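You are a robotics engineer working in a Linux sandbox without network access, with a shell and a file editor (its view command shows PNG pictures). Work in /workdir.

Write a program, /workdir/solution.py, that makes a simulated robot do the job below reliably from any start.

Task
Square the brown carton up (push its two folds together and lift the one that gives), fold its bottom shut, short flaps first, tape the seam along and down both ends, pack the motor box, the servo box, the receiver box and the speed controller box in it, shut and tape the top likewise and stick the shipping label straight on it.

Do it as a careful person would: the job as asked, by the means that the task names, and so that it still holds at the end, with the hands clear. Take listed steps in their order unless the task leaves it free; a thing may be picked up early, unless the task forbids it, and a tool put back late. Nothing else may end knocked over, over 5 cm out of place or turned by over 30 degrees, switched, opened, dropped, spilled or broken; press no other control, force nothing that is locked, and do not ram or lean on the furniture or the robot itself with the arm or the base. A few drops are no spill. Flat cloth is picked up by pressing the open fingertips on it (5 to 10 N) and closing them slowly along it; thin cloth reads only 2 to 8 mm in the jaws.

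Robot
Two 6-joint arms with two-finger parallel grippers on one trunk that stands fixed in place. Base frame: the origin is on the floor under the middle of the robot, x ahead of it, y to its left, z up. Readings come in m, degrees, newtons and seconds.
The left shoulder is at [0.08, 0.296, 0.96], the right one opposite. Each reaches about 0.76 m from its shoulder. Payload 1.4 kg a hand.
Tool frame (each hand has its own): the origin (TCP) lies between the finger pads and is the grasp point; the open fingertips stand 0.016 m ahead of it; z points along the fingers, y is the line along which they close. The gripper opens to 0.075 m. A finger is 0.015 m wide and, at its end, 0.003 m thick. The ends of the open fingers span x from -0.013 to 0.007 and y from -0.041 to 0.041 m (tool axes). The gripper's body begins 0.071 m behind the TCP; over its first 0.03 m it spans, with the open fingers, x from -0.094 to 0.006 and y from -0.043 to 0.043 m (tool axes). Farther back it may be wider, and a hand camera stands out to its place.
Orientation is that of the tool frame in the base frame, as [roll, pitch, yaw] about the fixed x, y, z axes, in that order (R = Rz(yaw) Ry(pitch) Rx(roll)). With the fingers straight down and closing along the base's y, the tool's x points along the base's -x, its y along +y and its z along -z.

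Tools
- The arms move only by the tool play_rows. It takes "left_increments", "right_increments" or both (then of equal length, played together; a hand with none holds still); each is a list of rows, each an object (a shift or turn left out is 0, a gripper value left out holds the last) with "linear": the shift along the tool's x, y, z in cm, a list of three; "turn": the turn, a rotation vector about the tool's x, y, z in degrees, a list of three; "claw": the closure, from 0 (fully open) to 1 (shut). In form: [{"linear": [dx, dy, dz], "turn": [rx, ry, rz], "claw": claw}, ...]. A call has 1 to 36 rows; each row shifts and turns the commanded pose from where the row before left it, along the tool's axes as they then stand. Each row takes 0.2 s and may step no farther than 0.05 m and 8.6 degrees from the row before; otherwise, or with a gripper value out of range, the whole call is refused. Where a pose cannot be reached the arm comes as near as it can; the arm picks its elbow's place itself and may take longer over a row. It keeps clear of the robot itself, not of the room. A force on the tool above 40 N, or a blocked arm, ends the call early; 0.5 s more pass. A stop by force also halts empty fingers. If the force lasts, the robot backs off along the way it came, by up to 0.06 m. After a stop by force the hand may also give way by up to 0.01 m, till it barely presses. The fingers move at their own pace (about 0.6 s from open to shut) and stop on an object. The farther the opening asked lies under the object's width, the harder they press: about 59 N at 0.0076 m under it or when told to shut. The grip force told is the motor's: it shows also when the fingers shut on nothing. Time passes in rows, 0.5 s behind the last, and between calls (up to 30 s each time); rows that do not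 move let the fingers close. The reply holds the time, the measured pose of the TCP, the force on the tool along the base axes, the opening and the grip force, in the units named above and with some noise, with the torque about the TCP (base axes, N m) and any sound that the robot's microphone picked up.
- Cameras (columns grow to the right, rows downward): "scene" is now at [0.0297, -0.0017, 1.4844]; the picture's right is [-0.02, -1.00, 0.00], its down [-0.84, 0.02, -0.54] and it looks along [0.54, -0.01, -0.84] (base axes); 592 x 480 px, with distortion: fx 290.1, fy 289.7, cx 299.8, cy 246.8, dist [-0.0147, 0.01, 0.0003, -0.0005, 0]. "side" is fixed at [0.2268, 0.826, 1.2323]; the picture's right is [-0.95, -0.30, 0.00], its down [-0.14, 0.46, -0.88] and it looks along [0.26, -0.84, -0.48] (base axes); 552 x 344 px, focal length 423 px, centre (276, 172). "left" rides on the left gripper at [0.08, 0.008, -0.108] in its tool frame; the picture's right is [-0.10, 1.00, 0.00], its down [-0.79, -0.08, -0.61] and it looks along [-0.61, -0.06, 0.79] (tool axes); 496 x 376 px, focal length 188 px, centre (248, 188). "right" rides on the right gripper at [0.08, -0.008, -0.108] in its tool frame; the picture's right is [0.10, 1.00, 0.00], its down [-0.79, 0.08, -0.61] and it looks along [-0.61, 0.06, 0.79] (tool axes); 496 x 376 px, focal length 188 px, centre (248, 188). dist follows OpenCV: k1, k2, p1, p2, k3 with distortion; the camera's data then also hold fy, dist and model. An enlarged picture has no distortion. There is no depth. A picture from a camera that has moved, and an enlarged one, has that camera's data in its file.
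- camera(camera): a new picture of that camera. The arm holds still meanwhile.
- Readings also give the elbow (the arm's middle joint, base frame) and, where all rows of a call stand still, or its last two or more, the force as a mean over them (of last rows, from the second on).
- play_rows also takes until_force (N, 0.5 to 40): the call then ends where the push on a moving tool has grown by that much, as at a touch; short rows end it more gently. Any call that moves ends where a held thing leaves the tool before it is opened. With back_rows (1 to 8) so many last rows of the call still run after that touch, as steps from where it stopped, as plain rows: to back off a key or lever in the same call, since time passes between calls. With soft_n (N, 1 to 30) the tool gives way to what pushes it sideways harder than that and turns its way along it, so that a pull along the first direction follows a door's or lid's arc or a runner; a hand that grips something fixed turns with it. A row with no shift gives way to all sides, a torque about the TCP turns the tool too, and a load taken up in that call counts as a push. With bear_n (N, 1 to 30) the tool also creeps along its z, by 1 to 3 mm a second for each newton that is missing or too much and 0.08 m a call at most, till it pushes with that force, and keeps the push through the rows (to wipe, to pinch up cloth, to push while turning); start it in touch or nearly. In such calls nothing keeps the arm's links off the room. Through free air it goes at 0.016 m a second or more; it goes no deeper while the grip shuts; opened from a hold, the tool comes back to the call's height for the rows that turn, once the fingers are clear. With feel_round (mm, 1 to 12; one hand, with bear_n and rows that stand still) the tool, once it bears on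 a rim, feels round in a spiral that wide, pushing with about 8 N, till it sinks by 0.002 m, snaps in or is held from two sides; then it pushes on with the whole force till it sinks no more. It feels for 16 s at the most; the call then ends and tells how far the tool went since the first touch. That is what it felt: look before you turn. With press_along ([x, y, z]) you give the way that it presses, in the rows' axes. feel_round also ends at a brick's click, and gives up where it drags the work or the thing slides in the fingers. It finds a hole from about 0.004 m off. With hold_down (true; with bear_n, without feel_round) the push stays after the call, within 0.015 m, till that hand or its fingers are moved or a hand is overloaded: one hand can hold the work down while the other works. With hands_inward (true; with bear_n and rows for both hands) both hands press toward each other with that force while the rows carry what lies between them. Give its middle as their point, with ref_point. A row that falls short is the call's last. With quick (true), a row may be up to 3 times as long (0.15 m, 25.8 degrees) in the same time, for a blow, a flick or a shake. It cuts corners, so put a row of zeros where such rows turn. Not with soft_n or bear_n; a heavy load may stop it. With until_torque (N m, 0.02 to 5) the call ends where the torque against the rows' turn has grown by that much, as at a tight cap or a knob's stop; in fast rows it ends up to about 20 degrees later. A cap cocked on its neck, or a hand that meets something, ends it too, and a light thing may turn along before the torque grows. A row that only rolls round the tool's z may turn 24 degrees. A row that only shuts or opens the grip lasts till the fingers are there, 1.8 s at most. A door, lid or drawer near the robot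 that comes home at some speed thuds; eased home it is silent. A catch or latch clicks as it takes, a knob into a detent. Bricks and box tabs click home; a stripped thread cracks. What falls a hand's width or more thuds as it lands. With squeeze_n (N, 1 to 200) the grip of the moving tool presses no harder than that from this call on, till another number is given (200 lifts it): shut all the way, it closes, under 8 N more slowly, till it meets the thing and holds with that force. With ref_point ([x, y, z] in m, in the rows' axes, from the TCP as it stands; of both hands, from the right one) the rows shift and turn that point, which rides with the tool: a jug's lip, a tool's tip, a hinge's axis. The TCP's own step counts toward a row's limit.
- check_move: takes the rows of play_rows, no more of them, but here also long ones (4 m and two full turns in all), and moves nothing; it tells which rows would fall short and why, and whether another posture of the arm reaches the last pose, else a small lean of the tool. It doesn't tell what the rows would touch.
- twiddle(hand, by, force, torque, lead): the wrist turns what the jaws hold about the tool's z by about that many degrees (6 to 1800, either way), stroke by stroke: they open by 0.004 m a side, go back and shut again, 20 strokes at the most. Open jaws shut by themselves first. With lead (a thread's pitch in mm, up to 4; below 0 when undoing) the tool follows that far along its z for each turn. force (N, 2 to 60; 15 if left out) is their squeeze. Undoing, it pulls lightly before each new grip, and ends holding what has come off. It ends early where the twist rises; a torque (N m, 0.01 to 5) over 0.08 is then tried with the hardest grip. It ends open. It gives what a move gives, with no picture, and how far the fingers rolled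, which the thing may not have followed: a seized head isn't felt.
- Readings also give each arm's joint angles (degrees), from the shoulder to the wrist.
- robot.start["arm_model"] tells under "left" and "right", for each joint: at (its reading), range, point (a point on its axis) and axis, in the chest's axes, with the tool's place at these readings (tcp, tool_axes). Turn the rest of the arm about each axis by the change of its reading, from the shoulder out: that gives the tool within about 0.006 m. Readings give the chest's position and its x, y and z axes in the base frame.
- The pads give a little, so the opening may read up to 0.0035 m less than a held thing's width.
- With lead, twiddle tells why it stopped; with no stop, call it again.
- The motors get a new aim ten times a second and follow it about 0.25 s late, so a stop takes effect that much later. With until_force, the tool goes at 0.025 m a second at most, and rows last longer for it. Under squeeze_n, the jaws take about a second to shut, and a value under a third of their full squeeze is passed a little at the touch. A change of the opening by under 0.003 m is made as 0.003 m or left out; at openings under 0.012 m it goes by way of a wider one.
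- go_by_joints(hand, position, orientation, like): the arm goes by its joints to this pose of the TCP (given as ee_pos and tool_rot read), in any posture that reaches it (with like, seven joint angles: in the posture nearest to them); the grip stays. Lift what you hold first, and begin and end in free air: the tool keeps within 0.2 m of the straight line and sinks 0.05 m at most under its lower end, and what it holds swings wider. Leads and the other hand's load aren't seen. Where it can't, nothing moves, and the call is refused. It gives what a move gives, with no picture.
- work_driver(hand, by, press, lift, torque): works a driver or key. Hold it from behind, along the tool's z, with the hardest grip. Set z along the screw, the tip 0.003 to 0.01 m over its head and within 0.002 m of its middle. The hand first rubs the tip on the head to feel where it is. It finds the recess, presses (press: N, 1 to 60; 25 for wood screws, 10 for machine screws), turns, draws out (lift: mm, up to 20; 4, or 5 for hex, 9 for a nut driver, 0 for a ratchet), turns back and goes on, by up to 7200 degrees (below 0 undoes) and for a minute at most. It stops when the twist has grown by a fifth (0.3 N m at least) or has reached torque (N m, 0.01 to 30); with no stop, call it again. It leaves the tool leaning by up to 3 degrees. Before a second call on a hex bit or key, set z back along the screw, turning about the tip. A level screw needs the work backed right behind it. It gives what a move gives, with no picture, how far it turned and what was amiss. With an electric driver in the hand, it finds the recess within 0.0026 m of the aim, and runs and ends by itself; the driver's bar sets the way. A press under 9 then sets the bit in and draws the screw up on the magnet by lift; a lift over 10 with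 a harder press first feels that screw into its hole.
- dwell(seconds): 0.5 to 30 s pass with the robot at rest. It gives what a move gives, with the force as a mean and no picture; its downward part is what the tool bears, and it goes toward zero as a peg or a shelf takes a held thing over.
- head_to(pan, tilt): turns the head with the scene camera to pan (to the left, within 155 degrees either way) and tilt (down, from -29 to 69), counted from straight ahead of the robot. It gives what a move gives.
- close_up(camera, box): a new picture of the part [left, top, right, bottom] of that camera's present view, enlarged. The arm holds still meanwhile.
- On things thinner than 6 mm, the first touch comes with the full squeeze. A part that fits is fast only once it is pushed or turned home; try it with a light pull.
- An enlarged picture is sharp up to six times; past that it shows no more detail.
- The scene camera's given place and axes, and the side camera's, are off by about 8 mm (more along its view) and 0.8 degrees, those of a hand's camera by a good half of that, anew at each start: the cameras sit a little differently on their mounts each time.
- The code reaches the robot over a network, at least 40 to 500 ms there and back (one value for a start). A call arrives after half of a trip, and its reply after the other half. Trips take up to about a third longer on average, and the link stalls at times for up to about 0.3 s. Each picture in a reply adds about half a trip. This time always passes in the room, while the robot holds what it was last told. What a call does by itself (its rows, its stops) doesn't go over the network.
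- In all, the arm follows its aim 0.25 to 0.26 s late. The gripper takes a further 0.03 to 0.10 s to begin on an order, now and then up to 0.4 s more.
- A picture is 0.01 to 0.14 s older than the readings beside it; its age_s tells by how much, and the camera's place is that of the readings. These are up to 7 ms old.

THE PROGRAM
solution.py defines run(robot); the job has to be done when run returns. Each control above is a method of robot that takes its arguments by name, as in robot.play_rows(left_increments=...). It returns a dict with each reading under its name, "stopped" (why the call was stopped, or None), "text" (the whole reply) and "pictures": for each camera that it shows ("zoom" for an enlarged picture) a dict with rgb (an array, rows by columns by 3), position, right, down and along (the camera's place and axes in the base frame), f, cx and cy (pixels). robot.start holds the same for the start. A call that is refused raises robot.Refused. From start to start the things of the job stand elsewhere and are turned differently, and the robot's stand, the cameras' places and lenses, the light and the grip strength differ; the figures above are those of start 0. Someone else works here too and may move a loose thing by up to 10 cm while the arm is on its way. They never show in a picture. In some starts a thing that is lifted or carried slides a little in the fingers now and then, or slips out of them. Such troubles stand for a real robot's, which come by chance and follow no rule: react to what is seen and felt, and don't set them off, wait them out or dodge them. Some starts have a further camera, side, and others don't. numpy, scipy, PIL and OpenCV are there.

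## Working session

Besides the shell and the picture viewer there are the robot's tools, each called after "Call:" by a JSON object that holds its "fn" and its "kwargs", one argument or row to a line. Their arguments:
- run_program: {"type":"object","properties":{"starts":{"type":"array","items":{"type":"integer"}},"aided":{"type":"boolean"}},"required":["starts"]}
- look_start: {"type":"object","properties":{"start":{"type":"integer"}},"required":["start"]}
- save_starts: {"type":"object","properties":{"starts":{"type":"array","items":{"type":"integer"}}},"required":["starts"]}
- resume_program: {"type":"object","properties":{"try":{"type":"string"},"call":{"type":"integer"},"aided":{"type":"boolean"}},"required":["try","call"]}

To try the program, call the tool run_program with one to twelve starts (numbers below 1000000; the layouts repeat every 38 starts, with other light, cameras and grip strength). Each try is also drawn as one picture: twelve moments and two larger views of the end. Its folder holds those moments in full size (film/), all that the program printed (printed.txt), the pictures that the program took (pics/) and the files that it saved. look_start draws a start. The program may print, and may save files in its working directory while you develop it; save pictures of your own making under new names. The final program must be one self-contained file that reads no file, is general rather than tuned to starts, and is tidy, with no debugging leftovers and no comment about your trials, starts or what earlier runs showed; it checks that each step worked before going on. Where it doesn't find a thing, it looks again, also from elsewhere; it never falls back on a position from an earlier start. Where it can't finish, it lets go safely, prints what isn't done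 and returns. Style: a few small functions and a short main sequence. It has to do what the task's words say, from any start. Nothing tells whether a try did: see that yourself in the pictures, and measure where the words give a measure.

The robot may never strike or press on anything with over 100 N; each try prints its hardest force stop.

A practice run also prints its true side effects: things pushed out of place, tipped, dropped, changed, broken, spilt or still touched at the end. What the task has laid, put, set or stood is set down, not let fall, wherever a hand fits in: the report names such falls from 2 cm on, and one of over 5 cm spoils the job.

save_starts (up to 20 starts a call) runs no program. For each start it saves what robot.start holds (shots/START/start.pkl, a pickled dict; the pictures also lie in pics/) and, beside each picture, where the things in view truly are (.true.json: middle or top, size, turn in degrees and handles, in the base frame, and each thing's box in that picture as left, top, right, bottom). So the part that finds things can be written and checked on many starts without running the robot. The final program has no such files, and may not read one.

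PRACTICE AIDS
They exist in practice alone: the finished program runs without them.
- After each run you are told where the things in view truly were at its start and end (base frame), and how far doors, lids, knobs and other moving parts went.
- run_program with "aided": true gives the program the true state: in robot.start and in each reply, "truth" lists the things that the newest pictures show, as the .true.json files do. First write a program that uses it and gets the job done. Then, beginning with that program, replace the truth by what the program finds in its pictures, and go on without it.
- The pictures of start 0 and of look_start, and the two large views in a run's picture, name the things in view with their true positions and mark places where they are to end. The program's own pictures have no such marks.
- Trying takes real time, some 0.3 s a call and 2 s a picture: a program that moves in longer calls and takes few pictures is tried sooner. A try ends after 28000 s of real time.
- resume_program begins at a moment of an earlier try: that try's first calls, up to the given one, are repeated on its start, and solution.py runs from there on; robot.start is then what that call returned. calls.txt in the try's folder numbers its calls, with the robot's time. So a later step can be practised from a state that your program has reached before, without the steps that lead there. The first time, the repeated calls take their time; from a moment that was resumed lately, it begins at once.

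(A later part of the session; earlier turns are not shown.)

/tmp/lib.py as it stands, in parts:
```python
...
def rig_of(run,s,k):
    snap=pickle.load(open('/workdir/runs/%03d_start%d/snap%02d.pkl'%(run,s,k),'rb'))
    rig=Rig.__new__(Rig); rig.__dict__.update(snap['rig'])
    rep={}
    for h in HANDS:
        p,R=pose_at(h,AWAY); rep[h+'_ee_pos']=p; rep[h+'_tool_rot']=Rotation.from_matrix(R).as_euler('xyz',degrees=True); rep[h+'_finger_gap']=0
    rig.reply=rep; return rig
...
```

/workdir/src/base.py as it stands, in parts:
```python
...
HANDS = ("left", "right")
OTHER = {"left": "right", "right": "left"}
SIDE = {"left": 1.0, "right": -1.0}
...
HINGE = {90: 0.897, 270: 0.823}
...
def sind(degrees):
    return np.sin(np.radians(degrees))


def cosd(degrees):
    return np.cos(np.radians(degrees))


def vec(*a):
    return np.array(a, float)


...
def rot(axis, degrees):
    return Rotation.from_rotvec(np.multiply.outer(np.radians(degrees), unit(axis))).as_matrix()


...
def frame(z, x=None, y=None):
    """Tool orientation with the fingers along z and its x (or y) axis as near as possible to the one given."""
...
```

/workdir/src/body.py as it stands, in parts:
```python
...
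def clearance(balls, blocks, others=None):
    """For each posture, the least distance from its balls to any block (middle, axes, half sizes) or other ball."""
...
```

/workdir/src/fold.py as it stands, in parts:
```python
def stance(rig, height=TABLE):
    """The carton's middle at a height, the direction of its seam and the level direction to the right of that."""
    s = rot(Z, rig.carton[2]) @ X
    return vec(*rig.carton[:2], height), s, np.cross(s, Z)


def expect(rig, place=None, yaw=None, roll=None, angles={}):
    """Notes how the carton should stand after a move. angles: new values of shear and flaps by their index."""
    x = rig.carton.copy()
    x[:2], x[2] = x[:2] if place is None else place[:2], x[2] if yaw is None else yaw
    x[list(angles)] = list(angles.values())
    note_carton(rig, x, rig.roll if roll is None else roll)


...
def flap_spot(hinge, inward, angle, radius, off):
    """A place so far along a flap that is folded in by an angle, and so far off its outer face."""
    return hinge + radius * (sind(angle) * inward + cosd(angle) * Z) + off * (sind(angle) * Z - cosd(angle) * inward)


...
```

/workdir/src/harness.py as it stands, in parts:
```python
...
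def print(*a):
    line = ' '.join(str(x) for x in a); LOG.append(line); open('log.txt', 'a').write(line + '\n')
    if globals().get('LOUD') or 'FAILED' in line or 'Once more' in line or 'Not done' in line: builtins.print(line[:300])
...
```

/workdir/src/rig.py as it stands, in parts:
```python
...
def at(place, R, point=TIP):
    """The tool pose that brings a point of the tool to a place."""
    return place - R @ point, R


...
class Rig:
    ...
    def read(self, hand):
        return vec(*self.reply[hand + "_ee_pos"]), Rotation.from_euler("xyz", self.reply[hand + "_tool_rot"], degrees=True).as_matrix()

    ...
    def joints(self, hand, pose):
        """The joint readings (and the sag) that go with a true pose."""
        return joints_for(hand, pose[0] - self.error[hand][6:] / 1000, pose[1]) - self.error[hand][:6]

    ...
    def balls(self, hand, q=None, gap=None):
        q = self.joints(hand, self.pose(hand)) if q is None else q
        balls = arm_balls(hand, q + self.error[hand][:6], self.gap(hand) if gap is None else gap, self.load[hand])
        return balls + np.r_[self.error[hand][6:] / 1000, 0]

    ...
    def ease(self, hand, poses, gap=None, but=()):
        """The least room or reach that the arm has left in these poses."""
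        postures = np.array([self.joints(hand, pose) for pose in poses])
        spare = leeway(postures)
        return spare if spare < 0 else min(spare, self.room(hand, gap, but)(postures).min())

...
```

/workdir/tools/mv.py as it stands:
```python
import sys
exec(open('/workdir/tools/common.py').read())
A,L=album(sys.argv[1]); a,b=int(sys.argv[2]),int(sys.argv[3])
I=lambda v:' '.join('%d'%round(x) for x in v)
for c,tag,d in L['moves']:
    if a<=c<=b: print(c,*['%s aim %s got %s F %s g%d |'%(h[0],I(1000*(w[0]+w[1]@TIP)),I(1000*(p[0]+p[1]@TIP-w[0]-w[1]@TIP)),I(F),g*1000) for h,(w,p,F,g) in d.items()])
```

```bash
cd /workdir; cat /tmp/lib.py; cat src/harness.py; python3 - <<'E'
from PIL import Image
import glob
fs=['runs/126_start17/pics/%s'%f for f in sorted(__import__('os').listdir('runs/126_start17/pics')) if f.endswith('png')][-6:]
print(fs)
ims=[Image.open(f).convert('RGB') for f in fs]
w=520
ims=[i.resize((w,int(i.height*w/i.width))) for i in ims]
H=max(i.height for i in ims)
S=Image.new('RGB',(w*3,H*2))
for k,i in enumerate(ims): S.paste(i,((k%3)*w,(k//3)*H))
S.save('v/b.png')
E
```

```text
exec(open('/workdir/tools/common.py').read())
def get(run,s):
    A,L=pickle.load(open('/workdir/runs/%03d_start%d/album.pkl'%(run,s),'rb'))
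    for a in A: a['pic']['rgb']=cv2.imdecode(a['pic']['rgb'],1)[...,::-1].copy(); a['pic']['shown']=cv2.imdecode(a['pic']['shown'],0)
    return A,L
def sheet(ims,cols=4,w=400):
    ims=[Image.fromarray(i) if isinstance(i,np.ndarray) else i for i in ims]
    montage([i.resize((w,int(w*i.size[1]/i.size[0]))) for i in ims],'/workdir/v/b.png',cols,1)
import types
def rig_of(run,s,k):
    snap=pickle.load(open('/workdir/runs/%03d_start%d/snap%02d.pkl'%(run,s,k),'rb'))
    rig=Rig.__new__(Rig); rig.__dict__.update(snap['rig'])
    rep={}
    for h in HANDS:
        p,R=pose_at(h,AWAY); rep[h+'_ee_pos']=p; rep[h+'_tool_rot']=Rotation.from_matrix(R).as_euler('xyz',degrees=True); rep[h+'_finger_gap']=0
    rig.reply=rep; return rig
for f in ('boxes','fold','tape','label'): exec(open('/workdir/src/%s.py'%f).read())


# ---------------- development only ----------------
import pickle, glob, traceback, time, os
STEPS = [step for steps in JOB.values() for step in steps]
np.set_printoptions(precision=4, suppress=True, linewidth=200, legacy='1.25')
class H: calls = 0; album = []; truth = {}; fresh = {}; tag = ''; logs = {}; verbose = False; staged = 0; moves = []
import builtins
LOG = []
def print(*a):
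    line = ' '.join(str(x) for x in a); LOG.append(line); open('log.txt', 'a').write(line + '\n')
    if globals().get('LOUD') or 'FAILED' in line or 'Once more' in line or 'Not done' in line: builtins.print(line[:300])
class Spy:
    def __init__(s, robot): s.robot, s.start, s.Refused = robot, robot.start, robot.Refused
    def __getattr__(s, name):
        def call(**kw):
            H.calls += 1
            r = getattr(s.robot, name)(**kw)
            if r.get('pictures'):
                H.fresh = {t['name']: t for t in r.get('truth') or []}; H.truth.update(H.fresh)
            elif 'clock' in r:
                H.clock = r['clock']
                extra = [l[:130] for l in r['text'].split('\n') if l and not l.startswith(('left_', 'right_', 'chest', 'head', 'clock', 'left joints', 'right joints', 'stops so far', 'hardest press'))]
                if extra: print('   #%d' % H.calls, H.tag, *extra)
            return r
        return call
def say(*a): print('   #%d' % H.calls, *[np.round(x, 4) if isinstance(x, (float, np.ndarray)) else x for x in a])
_picture = Rig.picture
def picture(rig, camera, place=None, half=None):
    pic = _picture(rig, camera, place, half)
    H.album.append(dict(tag=H.tag, call=H.calls, camera=camera, truth=H.fresh, pic=dict(pic, rgb=cv2.imencode('.jpg', pic['rgb'][..., ::-1], [1, 97])[1], shown=cv2.imencode('.png', pic['shown'])[1])))
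    return pic
Rig.picture = picture
def spy_on(name, report):
    f = globals()[name]
    def g(*a, **k):
        r = f(*a, **k); report(r, *a, **k); return r
    globals()[name] = g
def r_note(r, rig, name, found):
    t = H.truth.get({'tape gun': 'red tape gun', 'label': 'shipping label'}.get(name, name))
    p = found[0] - (found[1] @ vec(0.1415, -0.0505, 0) if name == 'tape gun' else 0)
    if H.verbose or t and np.linalg.norm(p - t['centre']) > 0.005 and H.tag != 'get_ready':
        say('note', name, p, t and (1000 * (p - t['centre'])).round(), t and round(wrap(heading(found[1][:, 0]) - t['yaw'] - 90 * (name == 'label'), 180)))
spy_on('note', r_note)
spy_on('adjust', lambda r, rig, s, t: H.logs.update(sightings=[(h, q, dict(p, rgb=None, shown=None), g, u) for h, q, p, g, u in s], touches=t, error=rig.error, mount=rig.mount))
def true_carton(shear):
    T = {n[13:]: t for n, t in H.fresh.items() if n.startswith('brown carton')}
    if '' not in T: return None
    th = ([T[k]['now'] for k in ('left wall', 'right wall') if k in T] + [180 - T[k]['now'] for k in ('back wall',) if k in T] + [np.nan])[0]
    return T[''], th, [T.get('%s %s flap' % (w, e), {}).get('now', np.nan) for e in ('bottom', 'top') for w in ('front', 'back', 'right', 'left')]
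def ints(v): return ' '.join('?' if np.isnan(a) else '%d' % round(a) for a in v)
def r_fit(r, rig, edges, reach, turn, free=(), rolls=None):
    share, x, roll = r
    if reach == 0.01: return
    t = true_carton(x[3]); H.album[-1].update(expect=rig.carton.copy(), roll=rig.roll, fit=x, true=t, args=(reach, turn, free, rolls))
    if not H.verbose and H.tag in ('lay_straight',) and share > 0.08: return
    if reach == 0.11 and share > 0.025 and np.linalg.norm(x[:2] - rig.carton[:2]) < 0.008 and not H.verbose: return
    err = t and carton_panels(x, roll)[0, 0] - t[0]['centre']
    say('carton' if reach != 0.11 else 'stays?', 'r%d' % roll, ints(x[:4] * (1000, 1000, 1, 1)), '|', ints(x[[k for k, _ in free if k > 3]]), 's%.2f' % share,
        *(['err', ints(np.r_[1000 * err, wrap(x[2] - t[0]['yaw'], 180), x[3] - t[1]])] + (['flaps', ints(t[2])] if np.isfinite(t[2]).any() else []) if t else []))
_move = Rig.move
def move(rig, ways, **k):
    if H.staged and len(ways) == 2 and H.calls < globals().get('UNTIL', 9999) or H.staged == 2:
        for i in range(max(map(len, ways.values()))):
            ok = _move(rig, {h: [w[min(i, len(w) - 1)]] for h, w in ways.items()}, **k)
            say(i, *[x for h in ways for x in (h[0], ints(1000 * rig.tip(h) - (0, 0, 720)), 'F', ints(rig.force(h)))])
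            if not ok: break
    else: ok = _move(rig, ways, **k)
    H.moves.append((H.calls, H.tag, {h: (ways[h][-1], rig.pose(h), rig.force(h), rig.gap(h)) for h in ways}))
    return ok
Rig.move = move
spy_on('fit_carton', r_fit)
def snapshot(rig, k):
    pickle.dump(dict(step=k, calls=H.calls, rig={a: b for a, b in rig.__dict__.items() if a not in ('robot', 'reply', 'view')}, view=dict(rig.view, rgb=np.zeros(rig.view['rgb'].shape, bool)), truth=H.truth), open('snap%02d.pkl' % k, 'wb'))
def run(robot):
    spy = Spy(robot); first = 0
    if 'RESUME' in globals() and robot.start.get('clock', 9) > 5:
        if 'left_ee_pos' not in robot.start: robot.start.update(spy.dwell(seconds=0.5))
        snap = pickle.load(open(glob.glob('/workdir/runs/%03d_start%d/snap%02d.pkl' % RESUME)[0], 'rb'))
        rig = Rig(spy); rig.__dict__.update(snap['rig']); rig.view = snap['view']; first = snap['step']; H.calls += snap['calls']; H.truth = snap['truth']
        rig.things['bench'] = side_bench(*rig.edges[:2])
    else: rig = Rig(spy)
    try:
        for k, step in list(enumerate(STEPS))[first:globals().get('LAST', 99)]:
            H.tag = step.__name__; t0 = time.process_time(); step(rig); snapshot(rig, k + 1)
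            print('== %d %s done: call %d, clock %d, cpu %d' % (k + 1, H.tag, H.calls, H.clock, time.process_time() - t0))
    except Exception:
        print('FAILED in', H.tag, 'call', H.calls, ' | '.join(l.strip() for l in traceback.format_exc().split('\n')[-12:] if 'line' in l or 'Trouble' in l or 'Error' in l or 'Refused' in l).replace('File "/workdir/solution.py", ', ''))
    pickle.dump((H.album, dict(H.logs, moves=H.moves)), open('album.pkl', 'wb'))
def r_handle(r, pic, gun):
    t = H.truth.get('red tape gun'); G = t and rot(Z, t['yaw'])
    say('handle', r and ints(1000 * (r[0] - gun[0] + (r[1] - gun[1]) @ GUN_BLOCKS[1][0])), r and t and ('err', ints(1000 * (r[0] + r[1] @ GUN_BLOCKS[1][0] - t['centre'] - G @ (GUN_BLOCKS[1][0] + (0.1415, -0.0505, 0))) @ G), round(wrap(heading(r[1][:, 0]) - t['yaw']), 1)))
spy_on('spot_handle', r_handle)
def r_roll(r, rig, shift, *legs):
    if H.verbose or globals().get('ROLLS'):
        (p, R), (top, s, n) = rig.pose('left'), stance(rig, HINGE[rig.roll] + 0.002); q = p + R @ in_hand(np.zeros(3)) - top; G = R @ gun_grip((np.zeros(3), LEVEL))[1].T
        say('roller', legs[-1][-1], 'at', ints(1000 * vec(q @ s, q @ n, q[2])), 'al', round(np.degrees(np.arctan2(-G[:, 0] @ s, -G[2, 0]))), 'shift', ints(1000 * shift), 'gap', round(1000 * rig.gap('left')))
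_roll = roll_tape
def roll_tape(rig, shift, *legs):
    for leg in legs: _roll(rig, shift, leg); r_roll(None, rig, shift, leg)
def restore(rig, call, x=None, gun=False):
    A, L = pickle.load(open('/workdir/runs/%03d_start%d/album.pkl' % RESUME[:2], 'rb'))
    if x: expect(rig, vec(*x[:2]) / 1000, x[2])
    if gun: rig.weight['left'] = 4.0, in_hand(vec(-0.125, 0.04, 0)); rig.load['left'] = gun_balls(); rig.things.pop('tape gun', None); rig.taken['left'] = gun_grip(rig.rest)
    for c, tag, m in L['moves']:
        for h in m:
            if c <= call: rig.sent[h] = rig.order(h, m[h][0]) if h == 'right' or c > call - 25 else rig.sent[h]
def peek(rig):
    rig.picture("scene", stance(rig, HINGE[rig.roll])[0], 0.2); t = true_carton(90); top, s, n = stance(rig)
    if t: say('peek', ints(1000 * (vec(*t[0]['centre']) - carton_panels(rig.carton, rig.roll)[0, 0]) @ np.column_stack([s, n])), 'yaw', wrap(t[0]['yaw'] - rig.carton[2], 180).round(), 'flaps', ints(t[2]))


spy_on('spot_slide', lambda r, pic, name, block: (r is None or abs(r) > 0.005) and say('slide', name, r, name in H.fresh and ints(1000 * (vec(*H.fresh[name]['centre']) - block[0]) @ block[1])))
_bare = bare_spots
def bare_spots(rig, pic, line):
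    r = _bare(rig, pic, line); H.album[-1]['line'] = line
    if r and r < 12: say('bare', r, 'of', len(line))
    return r
def r_picture(r, rig, camera, *a):
    t = H.fresh.get('red tape gun')
    if t and rig.weight['left'][0]:
        p, R = rig.pose('left'); say('gun in hand', ints(1000 * (vec(*t['centre']) - p) @ R))
_picture2 = Rig.picture
def picture2(rig, *a):
    r = _picture2(rig, *a); r_picture(r, rig, *a); return r
Rig.picture = picture2
def r_labelled(r, rig):
    t = H.fresh.get('shipping label'); top, s, n = stance(rig)
    if r is not None and t: say('label at', round(r, 1), ints(1000 * (vec(*t['centre']) - top) @ np.column_stack([s, n])), t['centre'][2], 'turn', round(wrap(t['yaw'] - H.fresh['brown carton']['yaw'], 90), 1))
spy_on('label_skew', r_labelled)
['runs/126_start17/pics/425_zoom.png', 'runs/126_start17/pics/426_zoom.png', 'runs/126_start17/pics/430_zoom.png', 'runs/126_start17/pics/439_zoom.png', 'runs/126_start17/pics/440_zoom.png', 'runs/126_start17/pics/441_zoom.png']
```

View /workdir/v/b.png

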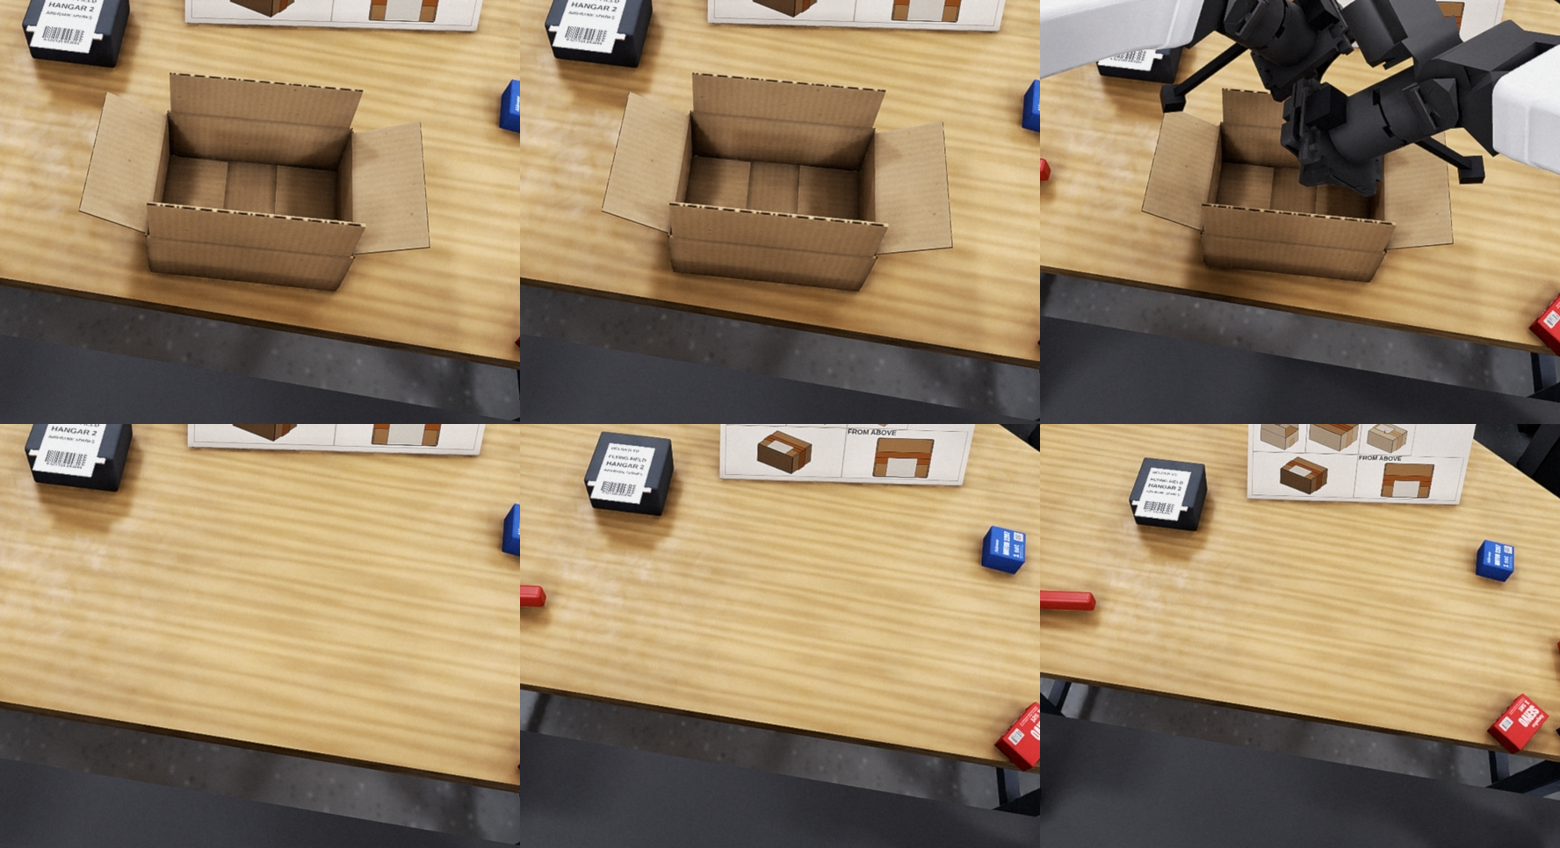

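```bash
cd /workdir; cat exp/film.py; cat build.sh; ./build.sh "RESUME=(126,17,11); LAST=12; FILM='spread_long_flaps'; FROM=376
$(cat exp/film.py)"; tail -25 solution.py
```

```text
_mv = Rig.move
def filmed(rig, ways, **k):
    n = max(map(len, ways.values())); ok = True
    cuts = list(range(n)) if len(ways) == 2 else list(range(0, n, 4))
    for a, b in zip(cuts, cuts[1:] + [n]):
        ok = _mv(rig, {h: [w[min(i, len(w) - 1)] for i in range(a, b)] for h, w in ways.items()}, **k)
        if H.tag == FILM and (len(ways) == 2 or H.calls > globals().get('FROM', 0)):
            rig.picture("scene", vec(0.4, 0.08, 0.8), 0.33)
            t = true_carton(90)
            say(*[x for h in ways for x in (h[0], ints(1000 * rig.tip(h) - (0, 0, 720)), 'F', ints(rig.force(h)))], t and (ints(1000 * vec(*t[0]['centre'])), round(t[0]['yaw']), t[1], ints(t[2])))
        if not ok: break
    return ok
Rig.move = filmed
#!/bin/sh
# build.sh [python line for the harness]
cd /workdir; cat src/base.py src/body.py src/see.py src/carton.py src/rig.py src/look.py src/boxes.py src/fold.py src/tape.py src/label.py src/steps.py src/harness.py > solution.py; echo "$1" >> solution.py; python3 -m py_compile solution.py; date
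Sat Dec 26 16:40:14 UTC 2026
    t = H.fresh.get('red tape gun')
    if t and rig.weight['left'][0]:
        p, R = rig.pose('left'); say('gun in hand', ints(1000 * (vec(*t['centre']) - p) @ R))
_picture2 = Rig.picture
def picture2(rig, *a):
    r = _picture2(rig, *a); r_picture(r, rig, *a); return r
Rig.picture = picture2
def r_labelled(r, rig):
    t = H.fresh.get('shipping label'); top, s, n = stance(rig)
    if r is not None and t: say('label at', round(r, 1), ints(1000 * (vec(*t['centre']) - top) @ np.column_stack([s, n])), t['centre'][2], 'turn', round(wrap(t['yaw'] - H.fresh['brown carton']['yaw'], 90), 1))
spy_on('label_skew', r_labelled)
RESUME=(126,17,11); LAST=12; FILM='spread_long_flaps'; FROM=376
_mv = Rig.move
def filmed(rig, ways, **k):
    n = max(map(len, ways.values())); ok = True
    cuts = list(range(n)) if len(ways) == 2 else list(range(0, n, 4))
    for a, b in zip(cuts, cuts[1:] + [n]):
        ok = _mv(rig, {h: [w[min(i, len(w) - 1)] for i in range(a, b)] for h, w in ways.items()}, **k)
        if H.tag == FILM and (len(ways) == 2 or H.calls > globals().get('FROM', 0)):
            rig.picture("scene", vec(0.4, 0.08, 0.8), 0.33)
            t = true_carton(90)
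            say(*[x for h in ways for x in (h[0], ints(1000 * rig.tip(h) - (0, 0, 720)), 'F', ints(rig.force(h)))], t and (ints(1000 * vec(*t[0]['centre'])), round(t[0]['yaw']), t[1], ints(t[2])))
        if not ok: break
    return ok
Rig.move = filmed
```

```bash
cd /workdir; ./build.sh "RESUME=(126,17,11); LAST=12
def expt(rig):
    for h in HANDS: rig.sent[h] = rig.read(h)
    rig.picture('scene', vec(0.4, 0.02, 0.88), 0.2); peek(rig)
    rig.picture('left'); rig.picture('right')
    for h in HANDS: say(h, ints(1000*rig.tip(h)), rig.gap(h))
    say([(k, t['centre'], t.get('now')) for k, t in H.fresh.items() if 'carton' in k])
STEPS[11]=expt; LOUD=1"
```

```text
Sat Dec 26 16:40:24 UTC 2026
```

Call:
{"fn": "resume_program", "kwargs": {
  "try": "126_start17",
  "call": 382,
  "aided": true
}}

```text
start 17: the program ran to its end; ended at 1098 s after 4 calls; force stops 0; side effects: spares carton front top is still touched; picture: runs/127_start17/film.png
truly, at the start (base frame, m): brown carton middle [0.473, 0.007, 0.722], turned -80.0 degrees; motor box middle [0.577, -0.337, 0.739], turned -8.0 degrees; brown carton inside top [0.429, 0.0, 0.798], turned -80.0 degrees; servo box middle [0.404, -0.349, 0.735], turned -104.0 degrees; receiver box middle [0.496, -0.348, 0.732], turned 93.0 degrees; speed controller box middle [0.395, -0.457, 0.734], turned -178.0 degrees; shipping label middle [0.588, 0.27, 0.795], turned -89.0 degrees; red tape gun middle [0.518, 0.459, 0.749], turned -8.0 degrees; label feeder middle [0.614, 0.271, 0.757], turned -89.0 degrees; brown carton right bottom flap middle [0.42, -0.185, 0.724], turned to -0.0 degrees (shut 90.0, open 0.0)
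truly, at the end (base frame, m): brown carton middle [0.439, 0.008, 0.83], turned -105.0 degrees; motor box middle [0.577, -0.337, 0.739], turned -8.0 degrees; brown carton inside top [0.37, 0.025, 0.777], turned -105.0 degrees; servo box middle [0.288, -0.341, 0.735], turned 139.0 degrees; receiver box middle [0.289, -0.449, 0.732], turned 117.0 degrees; speed controller box middle [0.395, -0.457, 0.734], turned -178.0 degrees; shipping label middle [0.588, 0.27, 0.795], turned -89.0 degrees; brown carton front top flap middle [0.438, 0.01, 0.918], turned to -13.3 degrees (shut 90.0, open 0.0); brown carton back top flap middle [0.277, 0.055, 0.899], turned to -9.2 degrees (shut 90.0, open 0.0); brown carton right top flap middle [0.323, -0.103, 0.889], turned to -59.4 degrees (shut 90.0, open 0.0); brown carton right wall middle [0.338, -0.075, 0.823], turned to 90.8 degrees (shut 90.0, open 0.0); brown carton back wall middle [0.292, 0.049, 0.812], turned to 89.2 degrees (shut 90.0, open 0.0); brown carton left top flap middle [0.395, 0.167, 0.883], turned to -60.5 degrees (shut 90.0, open 0.0); brown carton front bottom flap middle [0.408, 0.015, 0.775], turned to 90.2 degrees (shut 90.0, open 0.0); brown carton left wall middle [0.393, 0.132, 0.819], turned to 90.8 degrees (shut 90.0, open 0.0); brown carton right bottom flap middle [0.354, -0.04, 0.776], turned to 89.9 degrees (shut 90.0, open 0.0)
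truly, parts that move: brown carton right bottom flap turns from 90 (shut) to 0 (open) degrees: -0 at the start, -0.4 to 143 on the way, 89.9 at the end; brown carton left wall turns from 90 (shut) to 0 (open) degrees: 2 at the start, 2 to 135 on the way, 90.8 at the end; brown carton left top flap turns from 90 (shut) to 0 (open) degrees: 0 at the start, -106.4 to 0 on the way, -60.5 at the end; brown carton left bottom flap turns from 90 (shut) to 0 (open) degrees: 0 at the start, -1.3 to 143.4 on the way, 89.9 at the end; brown carton front top flap turns from 90 (shut) to 0 (open) degrees: 0 at the start, -24.5 to 8.5 on the way, -13.3 at the end; brown carton front bottom flap turns from 90 (shut) to 0 (open) degrees: 0 at the start, 0 to 90.3 on the way, 90.2 at the end; brown carton back wall turns from 90 (shut) to 0 (open) degrees: 178 at the start, 45 to 178 on the way, 89.2 at the end; brown carton back top flap turns from 90 (shut) to 0 (open) degrees: 0 at the start, -21.8 to 1.9 on the way, -9.2 at the end
   #376 peek 1 -10 yaw -18.0 flaps 90 ? 90 ? -13 -9 -59 -60
   #378 left 435 4 931 0.0
   #378 right 311 3 933 0.0
FAILED in expt call 378 File "solution.py", line 2090, in run | File "solution.py", line 2142, in expt | KeyError: 'centre'
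```

```bash
cd /workdir; ls runs/127_start17/pics; python3 - <<'E'
from PIL import Image
import os
d='runs/127_start17/pics/'
fs=[d+f for f in sorted(os.listdir(d)) if f.endswith('png')][-4:]
ims=[Image.open(f).convert('RGB') for f in fs]+[Image.open('runs/127_start17/film/'+sorted(os.listdir('runs/127_start17/film'))[-1]).convert('RGB')]
w=600
ims=[i.resize((w,int(i.height*w/i.width))) for i in ims]
H=max(i.height for i in ims)
S=Image.new('RGB',(w*3,H*2))
for k,i in enumerate(ims): S.paste(i,((k%3)*w,(k//3)*H))
S.save('v/b.png')
E
```

```text
435_zoom.json
435_zoom.png
436_zoom.json
436_zoom.png
437_left.json
437_left.png
438_right.json
438_right.png
```

View /workdir/v/b.png

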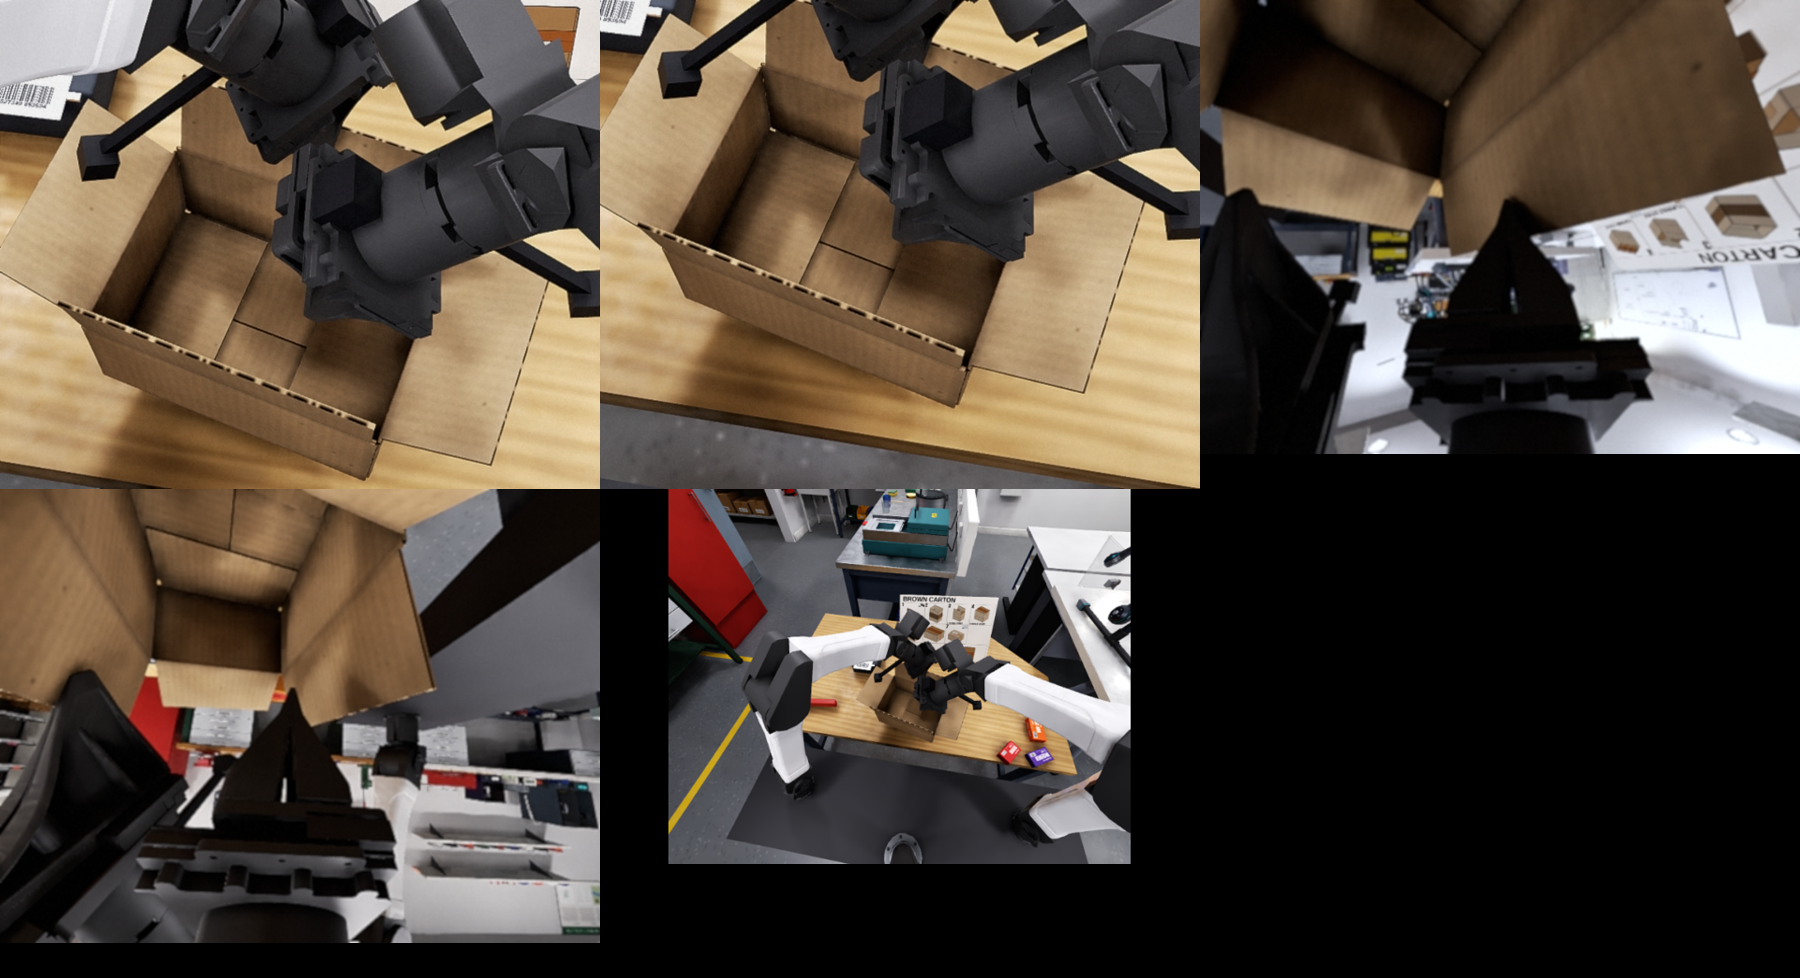

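```bash
cd /workdir; python3 - <<'E'
from PIL import Image, ImageEnhance
i=Image.open('runs/127_start17/pics/437_left.png').convert('RGB').crop((200,130,320,230)).resize((840,700),Image.BICUBIC)
import numpy as np
a=np.asarray(i)/255.; Image.fromarray(np.uint8(255*a**0.5)).save('v/b.png')
E
for r in runs/12[06]_start*; do n=$(basename $r); c=$(grep "== 12" $r/log.txt | sed 's/.*call \([0-9]*\),.*/\1/'); [ -n "$c" ] && echo $n $(python3 tools/mv.py $n $((c-10)) $c | grep "866 got" | cut -c1-140) $(grep -B1 "== 12" $r/log.txt | head -1| cut -c8-50); done
```

```text
120_start10 362 l aim 489 2 866 got -18 -2 2 F -9 2 4 g0 | r aim 256 0 866 got 23 8 11 F 8 -1 6 g0 | carton r270 369 1 93 90 | -12 -6 s0.16 err
120_start11 452 l aim 492 -1 866 got -20 -6 -3 F -9 3 5 g0 | r aim 259 -3 866 got 22 7 11 F 6 -1 5 g0 | carton r270 373 -2 95 90 | -12 -6 s0.14 er
120_start13 363 l aim 491 5 866 got -16 -6 0 F -13 4 3 g0 | r aim 258 -6 866 got 22 10 9 F 7 0 5 g0 | carton r270 371 1 96 90 | -18 -6 s0.17 err
120_start15 368 l aim 497 -6 866 got -18 -5 3 F -10 2 4 g0 | r aim 263 -8 866 got 21 7 6 F 7 0 4 g0 | carton r270 375 -7 93 92 | -12 -6 s0.15 er
120_start9 475 l aim 496 -7 866 got -16 -5 1 F -11 4 3 g0 | r aim 262 -1 866 got 23 6 7 F 5 -2 6 g0 | carton r270 376 -2 93 90 | -12 -6 s0.15 er
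126_start16 430 l aim 498 -5 866 got -17 -4 2 F -9 2 4 g0 | r aim 265 -6 866 got 23 9 7 F 7 0 5 g0 | carton r270 378 -5 92 92 | -12 -6 s0.14 er
126_start17 380 l aim 489 4 866 got -18 -2 2 F -14 5 6 g0 | r aim 256 3 866 got 23 5 10 F 4 0 4 g0 | carton r270 622 17 97 86 | -30 -15 s0.05 e
126_start18 405 l aim 493 1 866 got -16 -4 -1 F -13 4 4 g0 | r aim 260 -2 866 got 26 8 12 F 7 0 6 g0 | carton r270 376 2 94 90 | -12 -6 s0.17 err
126_start20 381 l aim 496 -4 866 got -20 -5 1 F -10 2 3 g0 | r aim 263 1 866 got 21 5 12 F 8 0 4 g0 | carton r270 375 -1 94 90 | -9 -6 s0.16 err
126_start21 459 l aim 498 -2 866 got -20 -2 2 F -10 2 3 g0 | r aim 264 -3 866 got 22 6 9 F 6 -1 6 g0 | carton r270 377 -1 93 92 | -9 -6 s0.17 err
126_start22 387 l aim 491 -2 866 got -18 -4 -1 F -9 2 5 g0 | r aim 258 -2 866 got 20 8 10 F 2 -4 4 g0 | carton r270 370 -1 94 90 | -12 -6 s0.16 er
126_start4 430 l aim 494 1 866 got -23 -4 -1 F -11 4 4 g0 | r aim 261 1 866 got 23 8 7 F 6 0 5 g0 | carton r270 375 1 94 92 | -18 -6 s0.16 err
126_start8 419 l aim 490 2 866 got -14 -6 0 F -12 4 6 g0 | r aim 256 0 866 got 22 10 10 F 7 0 5 g0 | carton r270 369 0 93 90 | -15 -6 s0.15 err
```

View /workdir/v/b.png

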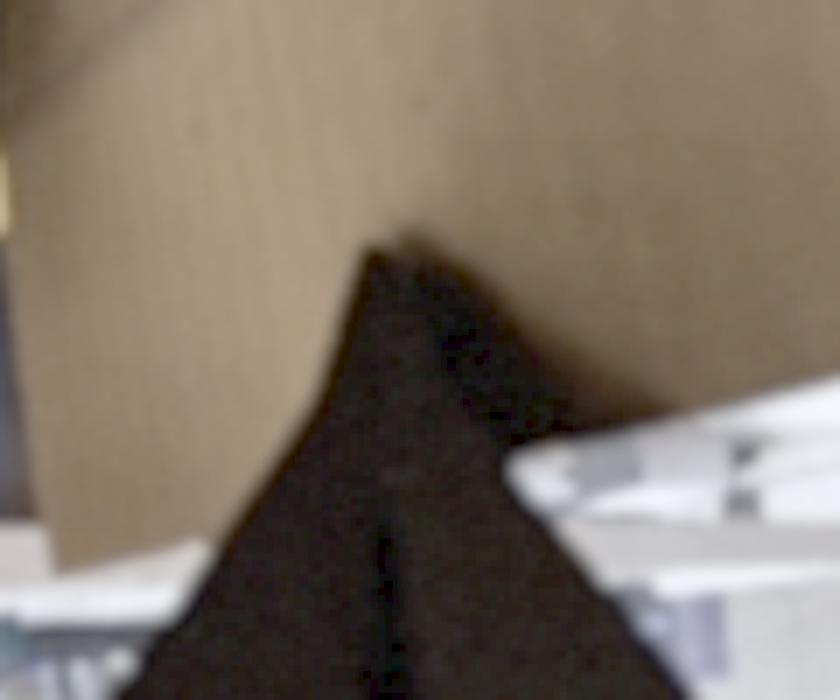

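```bash
cd /workdir; cat tools/sub.py; cat src/boxes.py; cat src/steps.py
```

```text
def sub(f,a,b):
    f='/workdir/src/%s.py'%f; s=open(f).read(); assert s.count(a)==1,(f,a,s.count(a)); open(f,'w').write(s.replace(a,b))
def redef(f,name,new):
    import re
    f='/workdir/src/%s.py'%f; s=open(f).read()
    m=re.search(r'^def %s\(.*?(?=^\n\n(?:def|class|#|[A-Z]) ?|\Z)'%name,s,re.S|re.M); assert m,name
    s=s[:m.start()]+(new.strip('\n')+'\n' if new else '')+s[m.end()+(0 if new else 2):]; open(f,'w').write(s)
def add(f,new):
    open('/workdir/src/%s.py'%f,'a').write('\n\n'+new.strip('\n')+'\n')


def back_off(rig):
    """Takes both hands away from whatever they touch."""
    for hand in HANDS:
        p, R = rig.pose(hand)
        ways = [(p + d, R) for d in (0.05 * unit(Z - R[:, 2]), 0.04 * Z, -0.04 * R[:, 2])]
        if rig.room(hand)(rig.joints(hand, (p, R)))[0] < 0.02:
            rig.move({hand: [max(ways, key=lambda pose: rig.ease(hand, [pose]))]}, step=0.015)


def persist(rig, done, act, what, tries=4):
    """Acts till a thing is seen to be done."""
    for attempt in range(tries + 1):
        try:
            if done():
                return
            if attempt < tries:
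                act()
        except Trouble as trouble:
            print("Once more, since %s." % trouble)
            let_go(rig)
    raise Trouble(what)


def let_go(rig):
    """Backs off, and puts what a hand still holds back where it came from."""
    back_off(rig)
    for hand in list(rig.taken):
        if rig.gap(hand) > 0.005:
            set_down(rig, hand, rig.taken[hand])
        release(rig, hand, 0)


def must(rig, ways, **options):
    if not rig.move(ways, **options):
        raise Trouble("a hand was stopped")


def box_grip(block, lean, along=0.0, tilt=0.0):
    middle, axes, half = block
    return at(middle + (half[2] - 0.015) * Z + along * axes[:, 0], axes @ rot(X, tilt) @ rot(Y, -lean) @ DOWN)


def box_balls(block):
    middle, axes, half = block
    return np.column_stack([middle + np.vstack([CUBE, CUBE * (0, 1, 1)]) * (half - 0.01) @ axes.T, np.full(16, 0.012)])


def grip_ease(rig, hand, name, block, *way):
    pose = box_grip(block, *way)
    return rig.ease(hand, [up(pose, 0.002), up(pose, 0.03), up(pose, 0.07)], 2 * block[2][1] + 0.02, [name, OTHER[hand]])


def best_grip(rig, hand, name, block, ways=None):
    """The easiest way (heading, lean, offset, tilt) for a hand to take a box, or None. A box taken askew turns in the jaws."""
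    middle, axes, half = block
    skews = [0] if ways else [0, -14, 14, -28, 28]
    ways = ways or [(lean, along, tilt) for tilt in (0, -10, 10, -20, 20) for along in (0, 0.02 - half[0]) for lean in (0, 10, 20, 30, 40, 45, 50)]
    best, found = -9, None
    for way, skew, turn in itertools.product(ways, skews, (0, 180)):
        cost = way[0] / 400 - 10 * way[1] + abs(way[2]) / 40 + abs(skew) / 50
        if 1 - cost > best and (way[1] == 0 or abs(skew) < 20):
            room = grip_ease(rig, hand, name, (middle, axes @ rot(Z, turn + skew), half), *way)
            if room > 0.001 and min(room / 0.007, 1) - cost > best:
                best, found = min(room / 0.007, 1) - cost, (heading(axes[:, 0]) + turn + skew, *way)
    return found


def take_box(rig, hand, name, yaw, *way):
    """Picks a box up, after a last look with the hand's own camera."""
    middle, axes, half = rig.seen[name]
    rig.travel(hand, up(box_grip((middle, rot(Z, yaw), half), *way), 0.07 - way[0] / 2000), opening=min(2 * half[1] + 0.024, OPEN))
    found = refit_box(rig.picture(hand, middle, 0.12), name, rig.seen[name])
    block = found and (found[0], rot(Z, yaw) @ axes.T @ found[1], half)
    if found is None or grip_ease(rig, hand, name, block, *way) < -0.008:
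        raise Trouble("the %s has been moved" % name)
    pose, held, balls = box_grip(block, *way), box_grip(block, *way[:2]), box_balls(block)
    pick_up(rig, hand, name, pose, np.column_stack([(balls[:, :3] - held[0]) @ held[1], balls[:, 3]]), 2 * half[1] - 0.001, GENTLE)
    must(rig, {hand: [up(pose, 0.06)]}, step=0.02)
    check_hold(rig, hand, name, *way[:2], 0.02)


def check_hold(rig, hand, name, lean, along, slack):
    """Looks at the box in the fingers, and tells how far along its length it lies from where it should."""
    (p, R), half = rig.pose(hand), rig.seen[name][2]
    place, turn = box_grip((np.zeros(3), LEVEL, half), lean, along)
    axes = R @ turn.T
    slide = spot_slide(rig.picture(hand), name, (p - axes @ place, axes, half))
    if slide is None or abs(slide) > slack:
        raise Trouble("the %s lies badly in the fingers" % name)
    return slide


def release(rig, hand, by):
    rig.weight[hand], rig.load[hand] = (0.0, TIP), ()
    rig.taken.pop(hand, None)
    rig.grip(hand, min(rig.gap(hand) + by, OPEN), squeeze_n=FULL)


def set_down(rig, hand, pose):
    rig.travel(hand, up(pose, 0.07), [up(pose, 0.03)])
    rig.settle({hand: up(pose, 0.03)})
    rig.move({hand: [up(rig.aim(hand), -0.03)]}, step=0.012)
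    release(rig, hand, 0.016)
    rig.move({hand: [up(rig.aim(hand), 0.07)]}, step=0.025)


def pick_up(rig, hand, name, pose, balls, width, squeeze):
    """Comes down on a thing from just over it, and grips it. balls: its shape in the tool's axes."""
    must(rig, {hand: [up(pose, 0.04)]})
    rig.settle({hand: up(pose, 0.04)})
    must(rig, {hand: [up(rig.aim(hand), -0.04)]}, step=0.012, until_force=20)
    rig.grip(hand, 0, squeeze_n=squeeze)
    if abs(rig.gap(hand) - width) > 0.008:
        release(rig, hand, 0.02)
        raise Trouble("the %s is not in the fingers" % name)
    rig.things.pop(name, None)
    rig.load[hand], rig.taken[hand] = balls, pose


def free_spots(rig, hand, name, wish, suits):
    """Blocks where the hand can set a box down with room round it, and the lean that it needs, the nearest to a wish first."""
    half = rig.seen[name][2]
    others = [block for other, parts in rig.things.items() if other not in (name, "table") for block in parts]
    for spot in table_spots(rig, wish, 0.035):
        if clearance(np.r_[spot + 0.02 * Z, half[1]][None], others) > 0.02:
            pan = heading(spot - vec(0.06, 0.3 * SIDE[hand], 0))
            for turn in (0, -30, 30, -60, 60):
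                block = spot + half[2] * Z, rot(Z, pan + turn), half
                if clearance(box_balls(block), others) > 0.02 and suits(block):
                    yield block


def shift_box(rig, name, wishes):
    """Moves a box on the table. wishes: a hand, where it would best put the box, and a test of the place, in the order preferred."""
    for (hand, wish, suits), ways in itertools.product(wishes, (None, [(40, 0.0, 0)])):
        grip = best_grip(rig, hand, name, rig.seen[name], ways)
        for block in free_spots(rig, hand, name, wish, suits) if grip else ():
            if grip_ease(rig, hand, name, block, *grip[1:3]) > 0.001:
                park(rig, [OTHER[hand]])
                take_box(rig, hand, name, *grip)
                set_down(rig, hand, box_grip(block, *grip[1:3]))
                return note(rig, name, block)


def rolling_place(rig):
    return vec(max(0.405, rig.edges[0] + 0.085), 0.03)


def squaring_room(rig, x, but=()):
    """The room and the reach that are left when the flat carton is squared at a place."""
    tips = min(rig.ease(hand, [pose], 0, ["table", "carton", OTHER[hand], *but]) for hand, pose in fold_tips(x, 0.02).items())
    farthest = rig.joints("right", at(vec(*x[:2], TABLE + 0.094) + 0.11 * rot(Z, x[2]) @ X, rot(Z, x[2] - 90) @ rot(X, 35) @ DOWN))
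    fixed = rig.things["feeder"] + rig.things["tape gun"] + rig.things["card"]
    return min(tips, leeway(farthest[None]), clearance(np.column_stack([flat_rim(x), np.zeros(len(flat_rim(x)))]), fixed))


def flat_goal(rig):
    """The values of the flat carton at the nearest place where it can be squared."""
    near = max(0.355, rig.edges[0] + 0.075)
    goals = [np.r_[x, y, 90, rig.carton[3:]] for x in np.arange(near, max(near, 0.42) + 0.001, 0.01) for y in np.arange(-0.08, 0.09, 0.01)]
    return max(goals, key=lambda x: min(squaring_room(rig, x, BOXES), 0.022) - 0.02 * np.linalg.norm(x[:2] - rig.carton[:2]))


def flat_rim(x):
    grid = np.array(list(itertools.product(np.linspace(-0.18, 0.18, 10), np.linspace(-0.127, 0.127, 8), [0])))
    return vec(x[0], x[1], TABLE + 0.004) + grid @ rot(Z, x[2]).T


def work_space(rig):
    """Blocks that the carton and the hands need on the table."""
    goal = flat_goal(rig)
    way = [rig.carton + (goal - rig.carton) * t for t in np.linspace(0.25, 1, 4)]
    blocks = [(vec(*x[:2], TABLE), rot(Z, x[2]), vec(0.19, 0.135, 0.1)) for x in way]
    blocks.append((vec(goal[0] + 0.025, goal[1] - 0.215, TABLE), LEVEL, vec(0.095, 0.11, 0.1)))
    return blocks + [(vec(*place, TABLE), rot(Z, t), vec(0.175, 0.075, 0.1)) for t in (0, 45, 90, 135) for place in (rolling_place(rig), rig.station)]


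def clear_table(rig):
    """Moves the boxes that are in the way, or that only the left hand reaches, to the right."""
    def in_reach(block, name, ways=None):
        return best_grip(rig, "right", name, block, ways or [(lean, 0.0, 0) for lean in (10, 30, 50)])

    def aside(block, by=0.0):
        return clearance(box_balls(block), space) > by

    def astray():
        park(rig)
        blocks = {name: find(rig, name) for name in BOXES}
        return [name for name, block in blocks.items() if not aside(block) or not best_grip(rig, "right", name, block)]

    def shift():
        for name in astray():
            if shift_box(rig, name, [("right", vec(0.36, -0.34), lambda block: aside(block, 0.012) and in_reach(block, name)),
                                     ("left", vec(0.45, -0.2), lambda block: in_reach(block, name))]):
                return
    choose_station(rig)
    space = work_space(rig)
    persist(rig, lambda: not astray(), shift, "there is no room for the carton", 9)


def get_ready(rig):
    persist(rig, lambda: rig.ready, lambda: calibrate(rig), "the things on the table are not to be found", 2)


def wind_up(rig):
    """Lets go of everything, puts the tape gun back and takes the hands away, as far as that can be done."""
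    for step in (let_go, return_gun, park):
        try:
            step(rig)
        except Trouble as trouble:
            print("Not tidied up, since %s." % trouble)


JOB = {"find the things and make room": (get_ready, clear_table),
       "square the carton up": (lay_straight, square_up, stand_up),
       "shut and tape the bottom": (fold_short_flaps, ready_gun, fold_long_flaps, tape_seam),
       "pack the four boxes": (turn_upright, spread_short_flaps, spread_long_flaps, pack),
       "shut and tape the top": (fold_short_flaps, fold_long_flaps, tape_seam, return_gun),
       "stick the label on": (label_carton,)}


def run(robot):
    rig, left = Rig(robot), list(JOB)
    try:
        for steps in JOB.values():
            for step in steps:
                step(rig)
            left.pop(0)
        print("The carton is packed, taped and labelled.")
    except Exception as trouble:
        print("Stopped, since %s. Not done: %s." % (trouble, "; ".join(left)))
        wind_up(rig)
```

```bash
cd /workdir; cat > /tmp/e1.py <<'E'
exec(open('/tmp/lib.py').read())
rig=rig_of(126,17,11)
for cx,cy,yaw in ((0.372,0,93),(0.35,0.03,80),(0.40,-0.03,102),(0.35,-0.03,102),(0.40,0.03,80)):
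  expect(rig,vec(cx,cy),yaw)
  print(cx,cy,yaw)
  for far in ('left','right'):
   for lean in (0,15,30,45):
    top,s,n=stance(rig,HINGE[270]); out=[]
    P={}
    for hand in HANDS:
        inward=-n if hand==far else n; along=-SIDE[hand]*s
        P[hand]=[at(flap_spot(top-0.0768*inward-0.02*along,inward,a,r,0), rot(np.cross(Z,inward),a)@frame(along*sind(lean)-Z*cosd(lean),x=-along)) for a,r in ((0,0.11),(0,0.05),(-15,0.05),(-32,0.05))]
        out.append(round(1000*rig.ease(hand,P[hand],0.04,['carton',OTHER[hand]])))
        out.append(round(1000*rig.ease(hand,P[hand][:2],0.04,[OTHER[hand]])))
    c=min(clearance(rig.balls('left',rig.joints('left',a),0.04),[],rig.balls('right',rig.joints('right',b),0.04)[0])[0] for a,b in zip(P['left'],P['right']))
    print('  ',far,lean,out,round(1000*c))
E
python3 /tmp/e1.py
```

```text
0.372 0 93
   left 0 [-115, -60, 60, 11] -45
   left 15 [-95, 8, 61, 11] 17
   left 30 [-71, 11, 62, 11] 63
   left 45 [-39, 11, 58, 11] 88
   right 0 [35, 11, -104, -48] -61
   right 15 [60, 11, -87, 11] 13
   right 30 [59, 11, -68, 11] 64
   right 45 [53, 11, -44, 11] 88
0.35 0.03 80
   left 0 [-126, -66, 42, 11] -57
   left 15 [-114, 11, 40, 11] 5
   left 30 [-103, 11, 38, 11] 64
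   left 45 [-92, 11, 31, 11] 88
   right 0 [44, 11, -92, -49] -24
   right 15 [46, 11, -64, 11] 33
   right 30 [48, 11, -32, 11] 57
   right 45 [48, 11, 49, 11] 88
0.4 -0.03 102
   left 0 [-105, -54, 67, 11] -30
   left 15 [-77, -31, 86, 11] 22
   left 30 [-42, 11, 88, 11] 55
   left 45 [-31, 11, 70, 11] 88
   right 0 [-12, -12, -111, -47] -66
   right 15 [66, 11, -101, -18] -18
   right 30 [72, 11, -93, 11] 60
   right 45 [64, 11, -86, 11] 88
0.35 -0.03 102
   left 0 [-105, -61, 44, 11] -22
   left 15 [-75, 11, 47, 11] 32
   left 30 [-39, 11, 49, 11] 56
   left 45 [38, 11, 39, 11] 88
   right 0 [18, 11, -112, 1] -51
   right 15 [40, 11, -101, 11] 5
   right 30 [38, 11, -91, 11] 64
   right 45 [28, 11, -82, 11] 88
0.4 0.03 80
   left 0 [-124, -59, 22, 11] -55
   left 15 [-114, -43, 78, 11] -25
   left 30 [-105, 7, 72, 11] 59
   left 45 [-96, 11, 65, 11] 88
   right 0 [46, 11, -92, -42] -34
   right 15 [85, 11, -65, -32] 22
   right 30 [86, 11, -32, 11] 55
   right 45 [81, 11, 0, 11] 88
```

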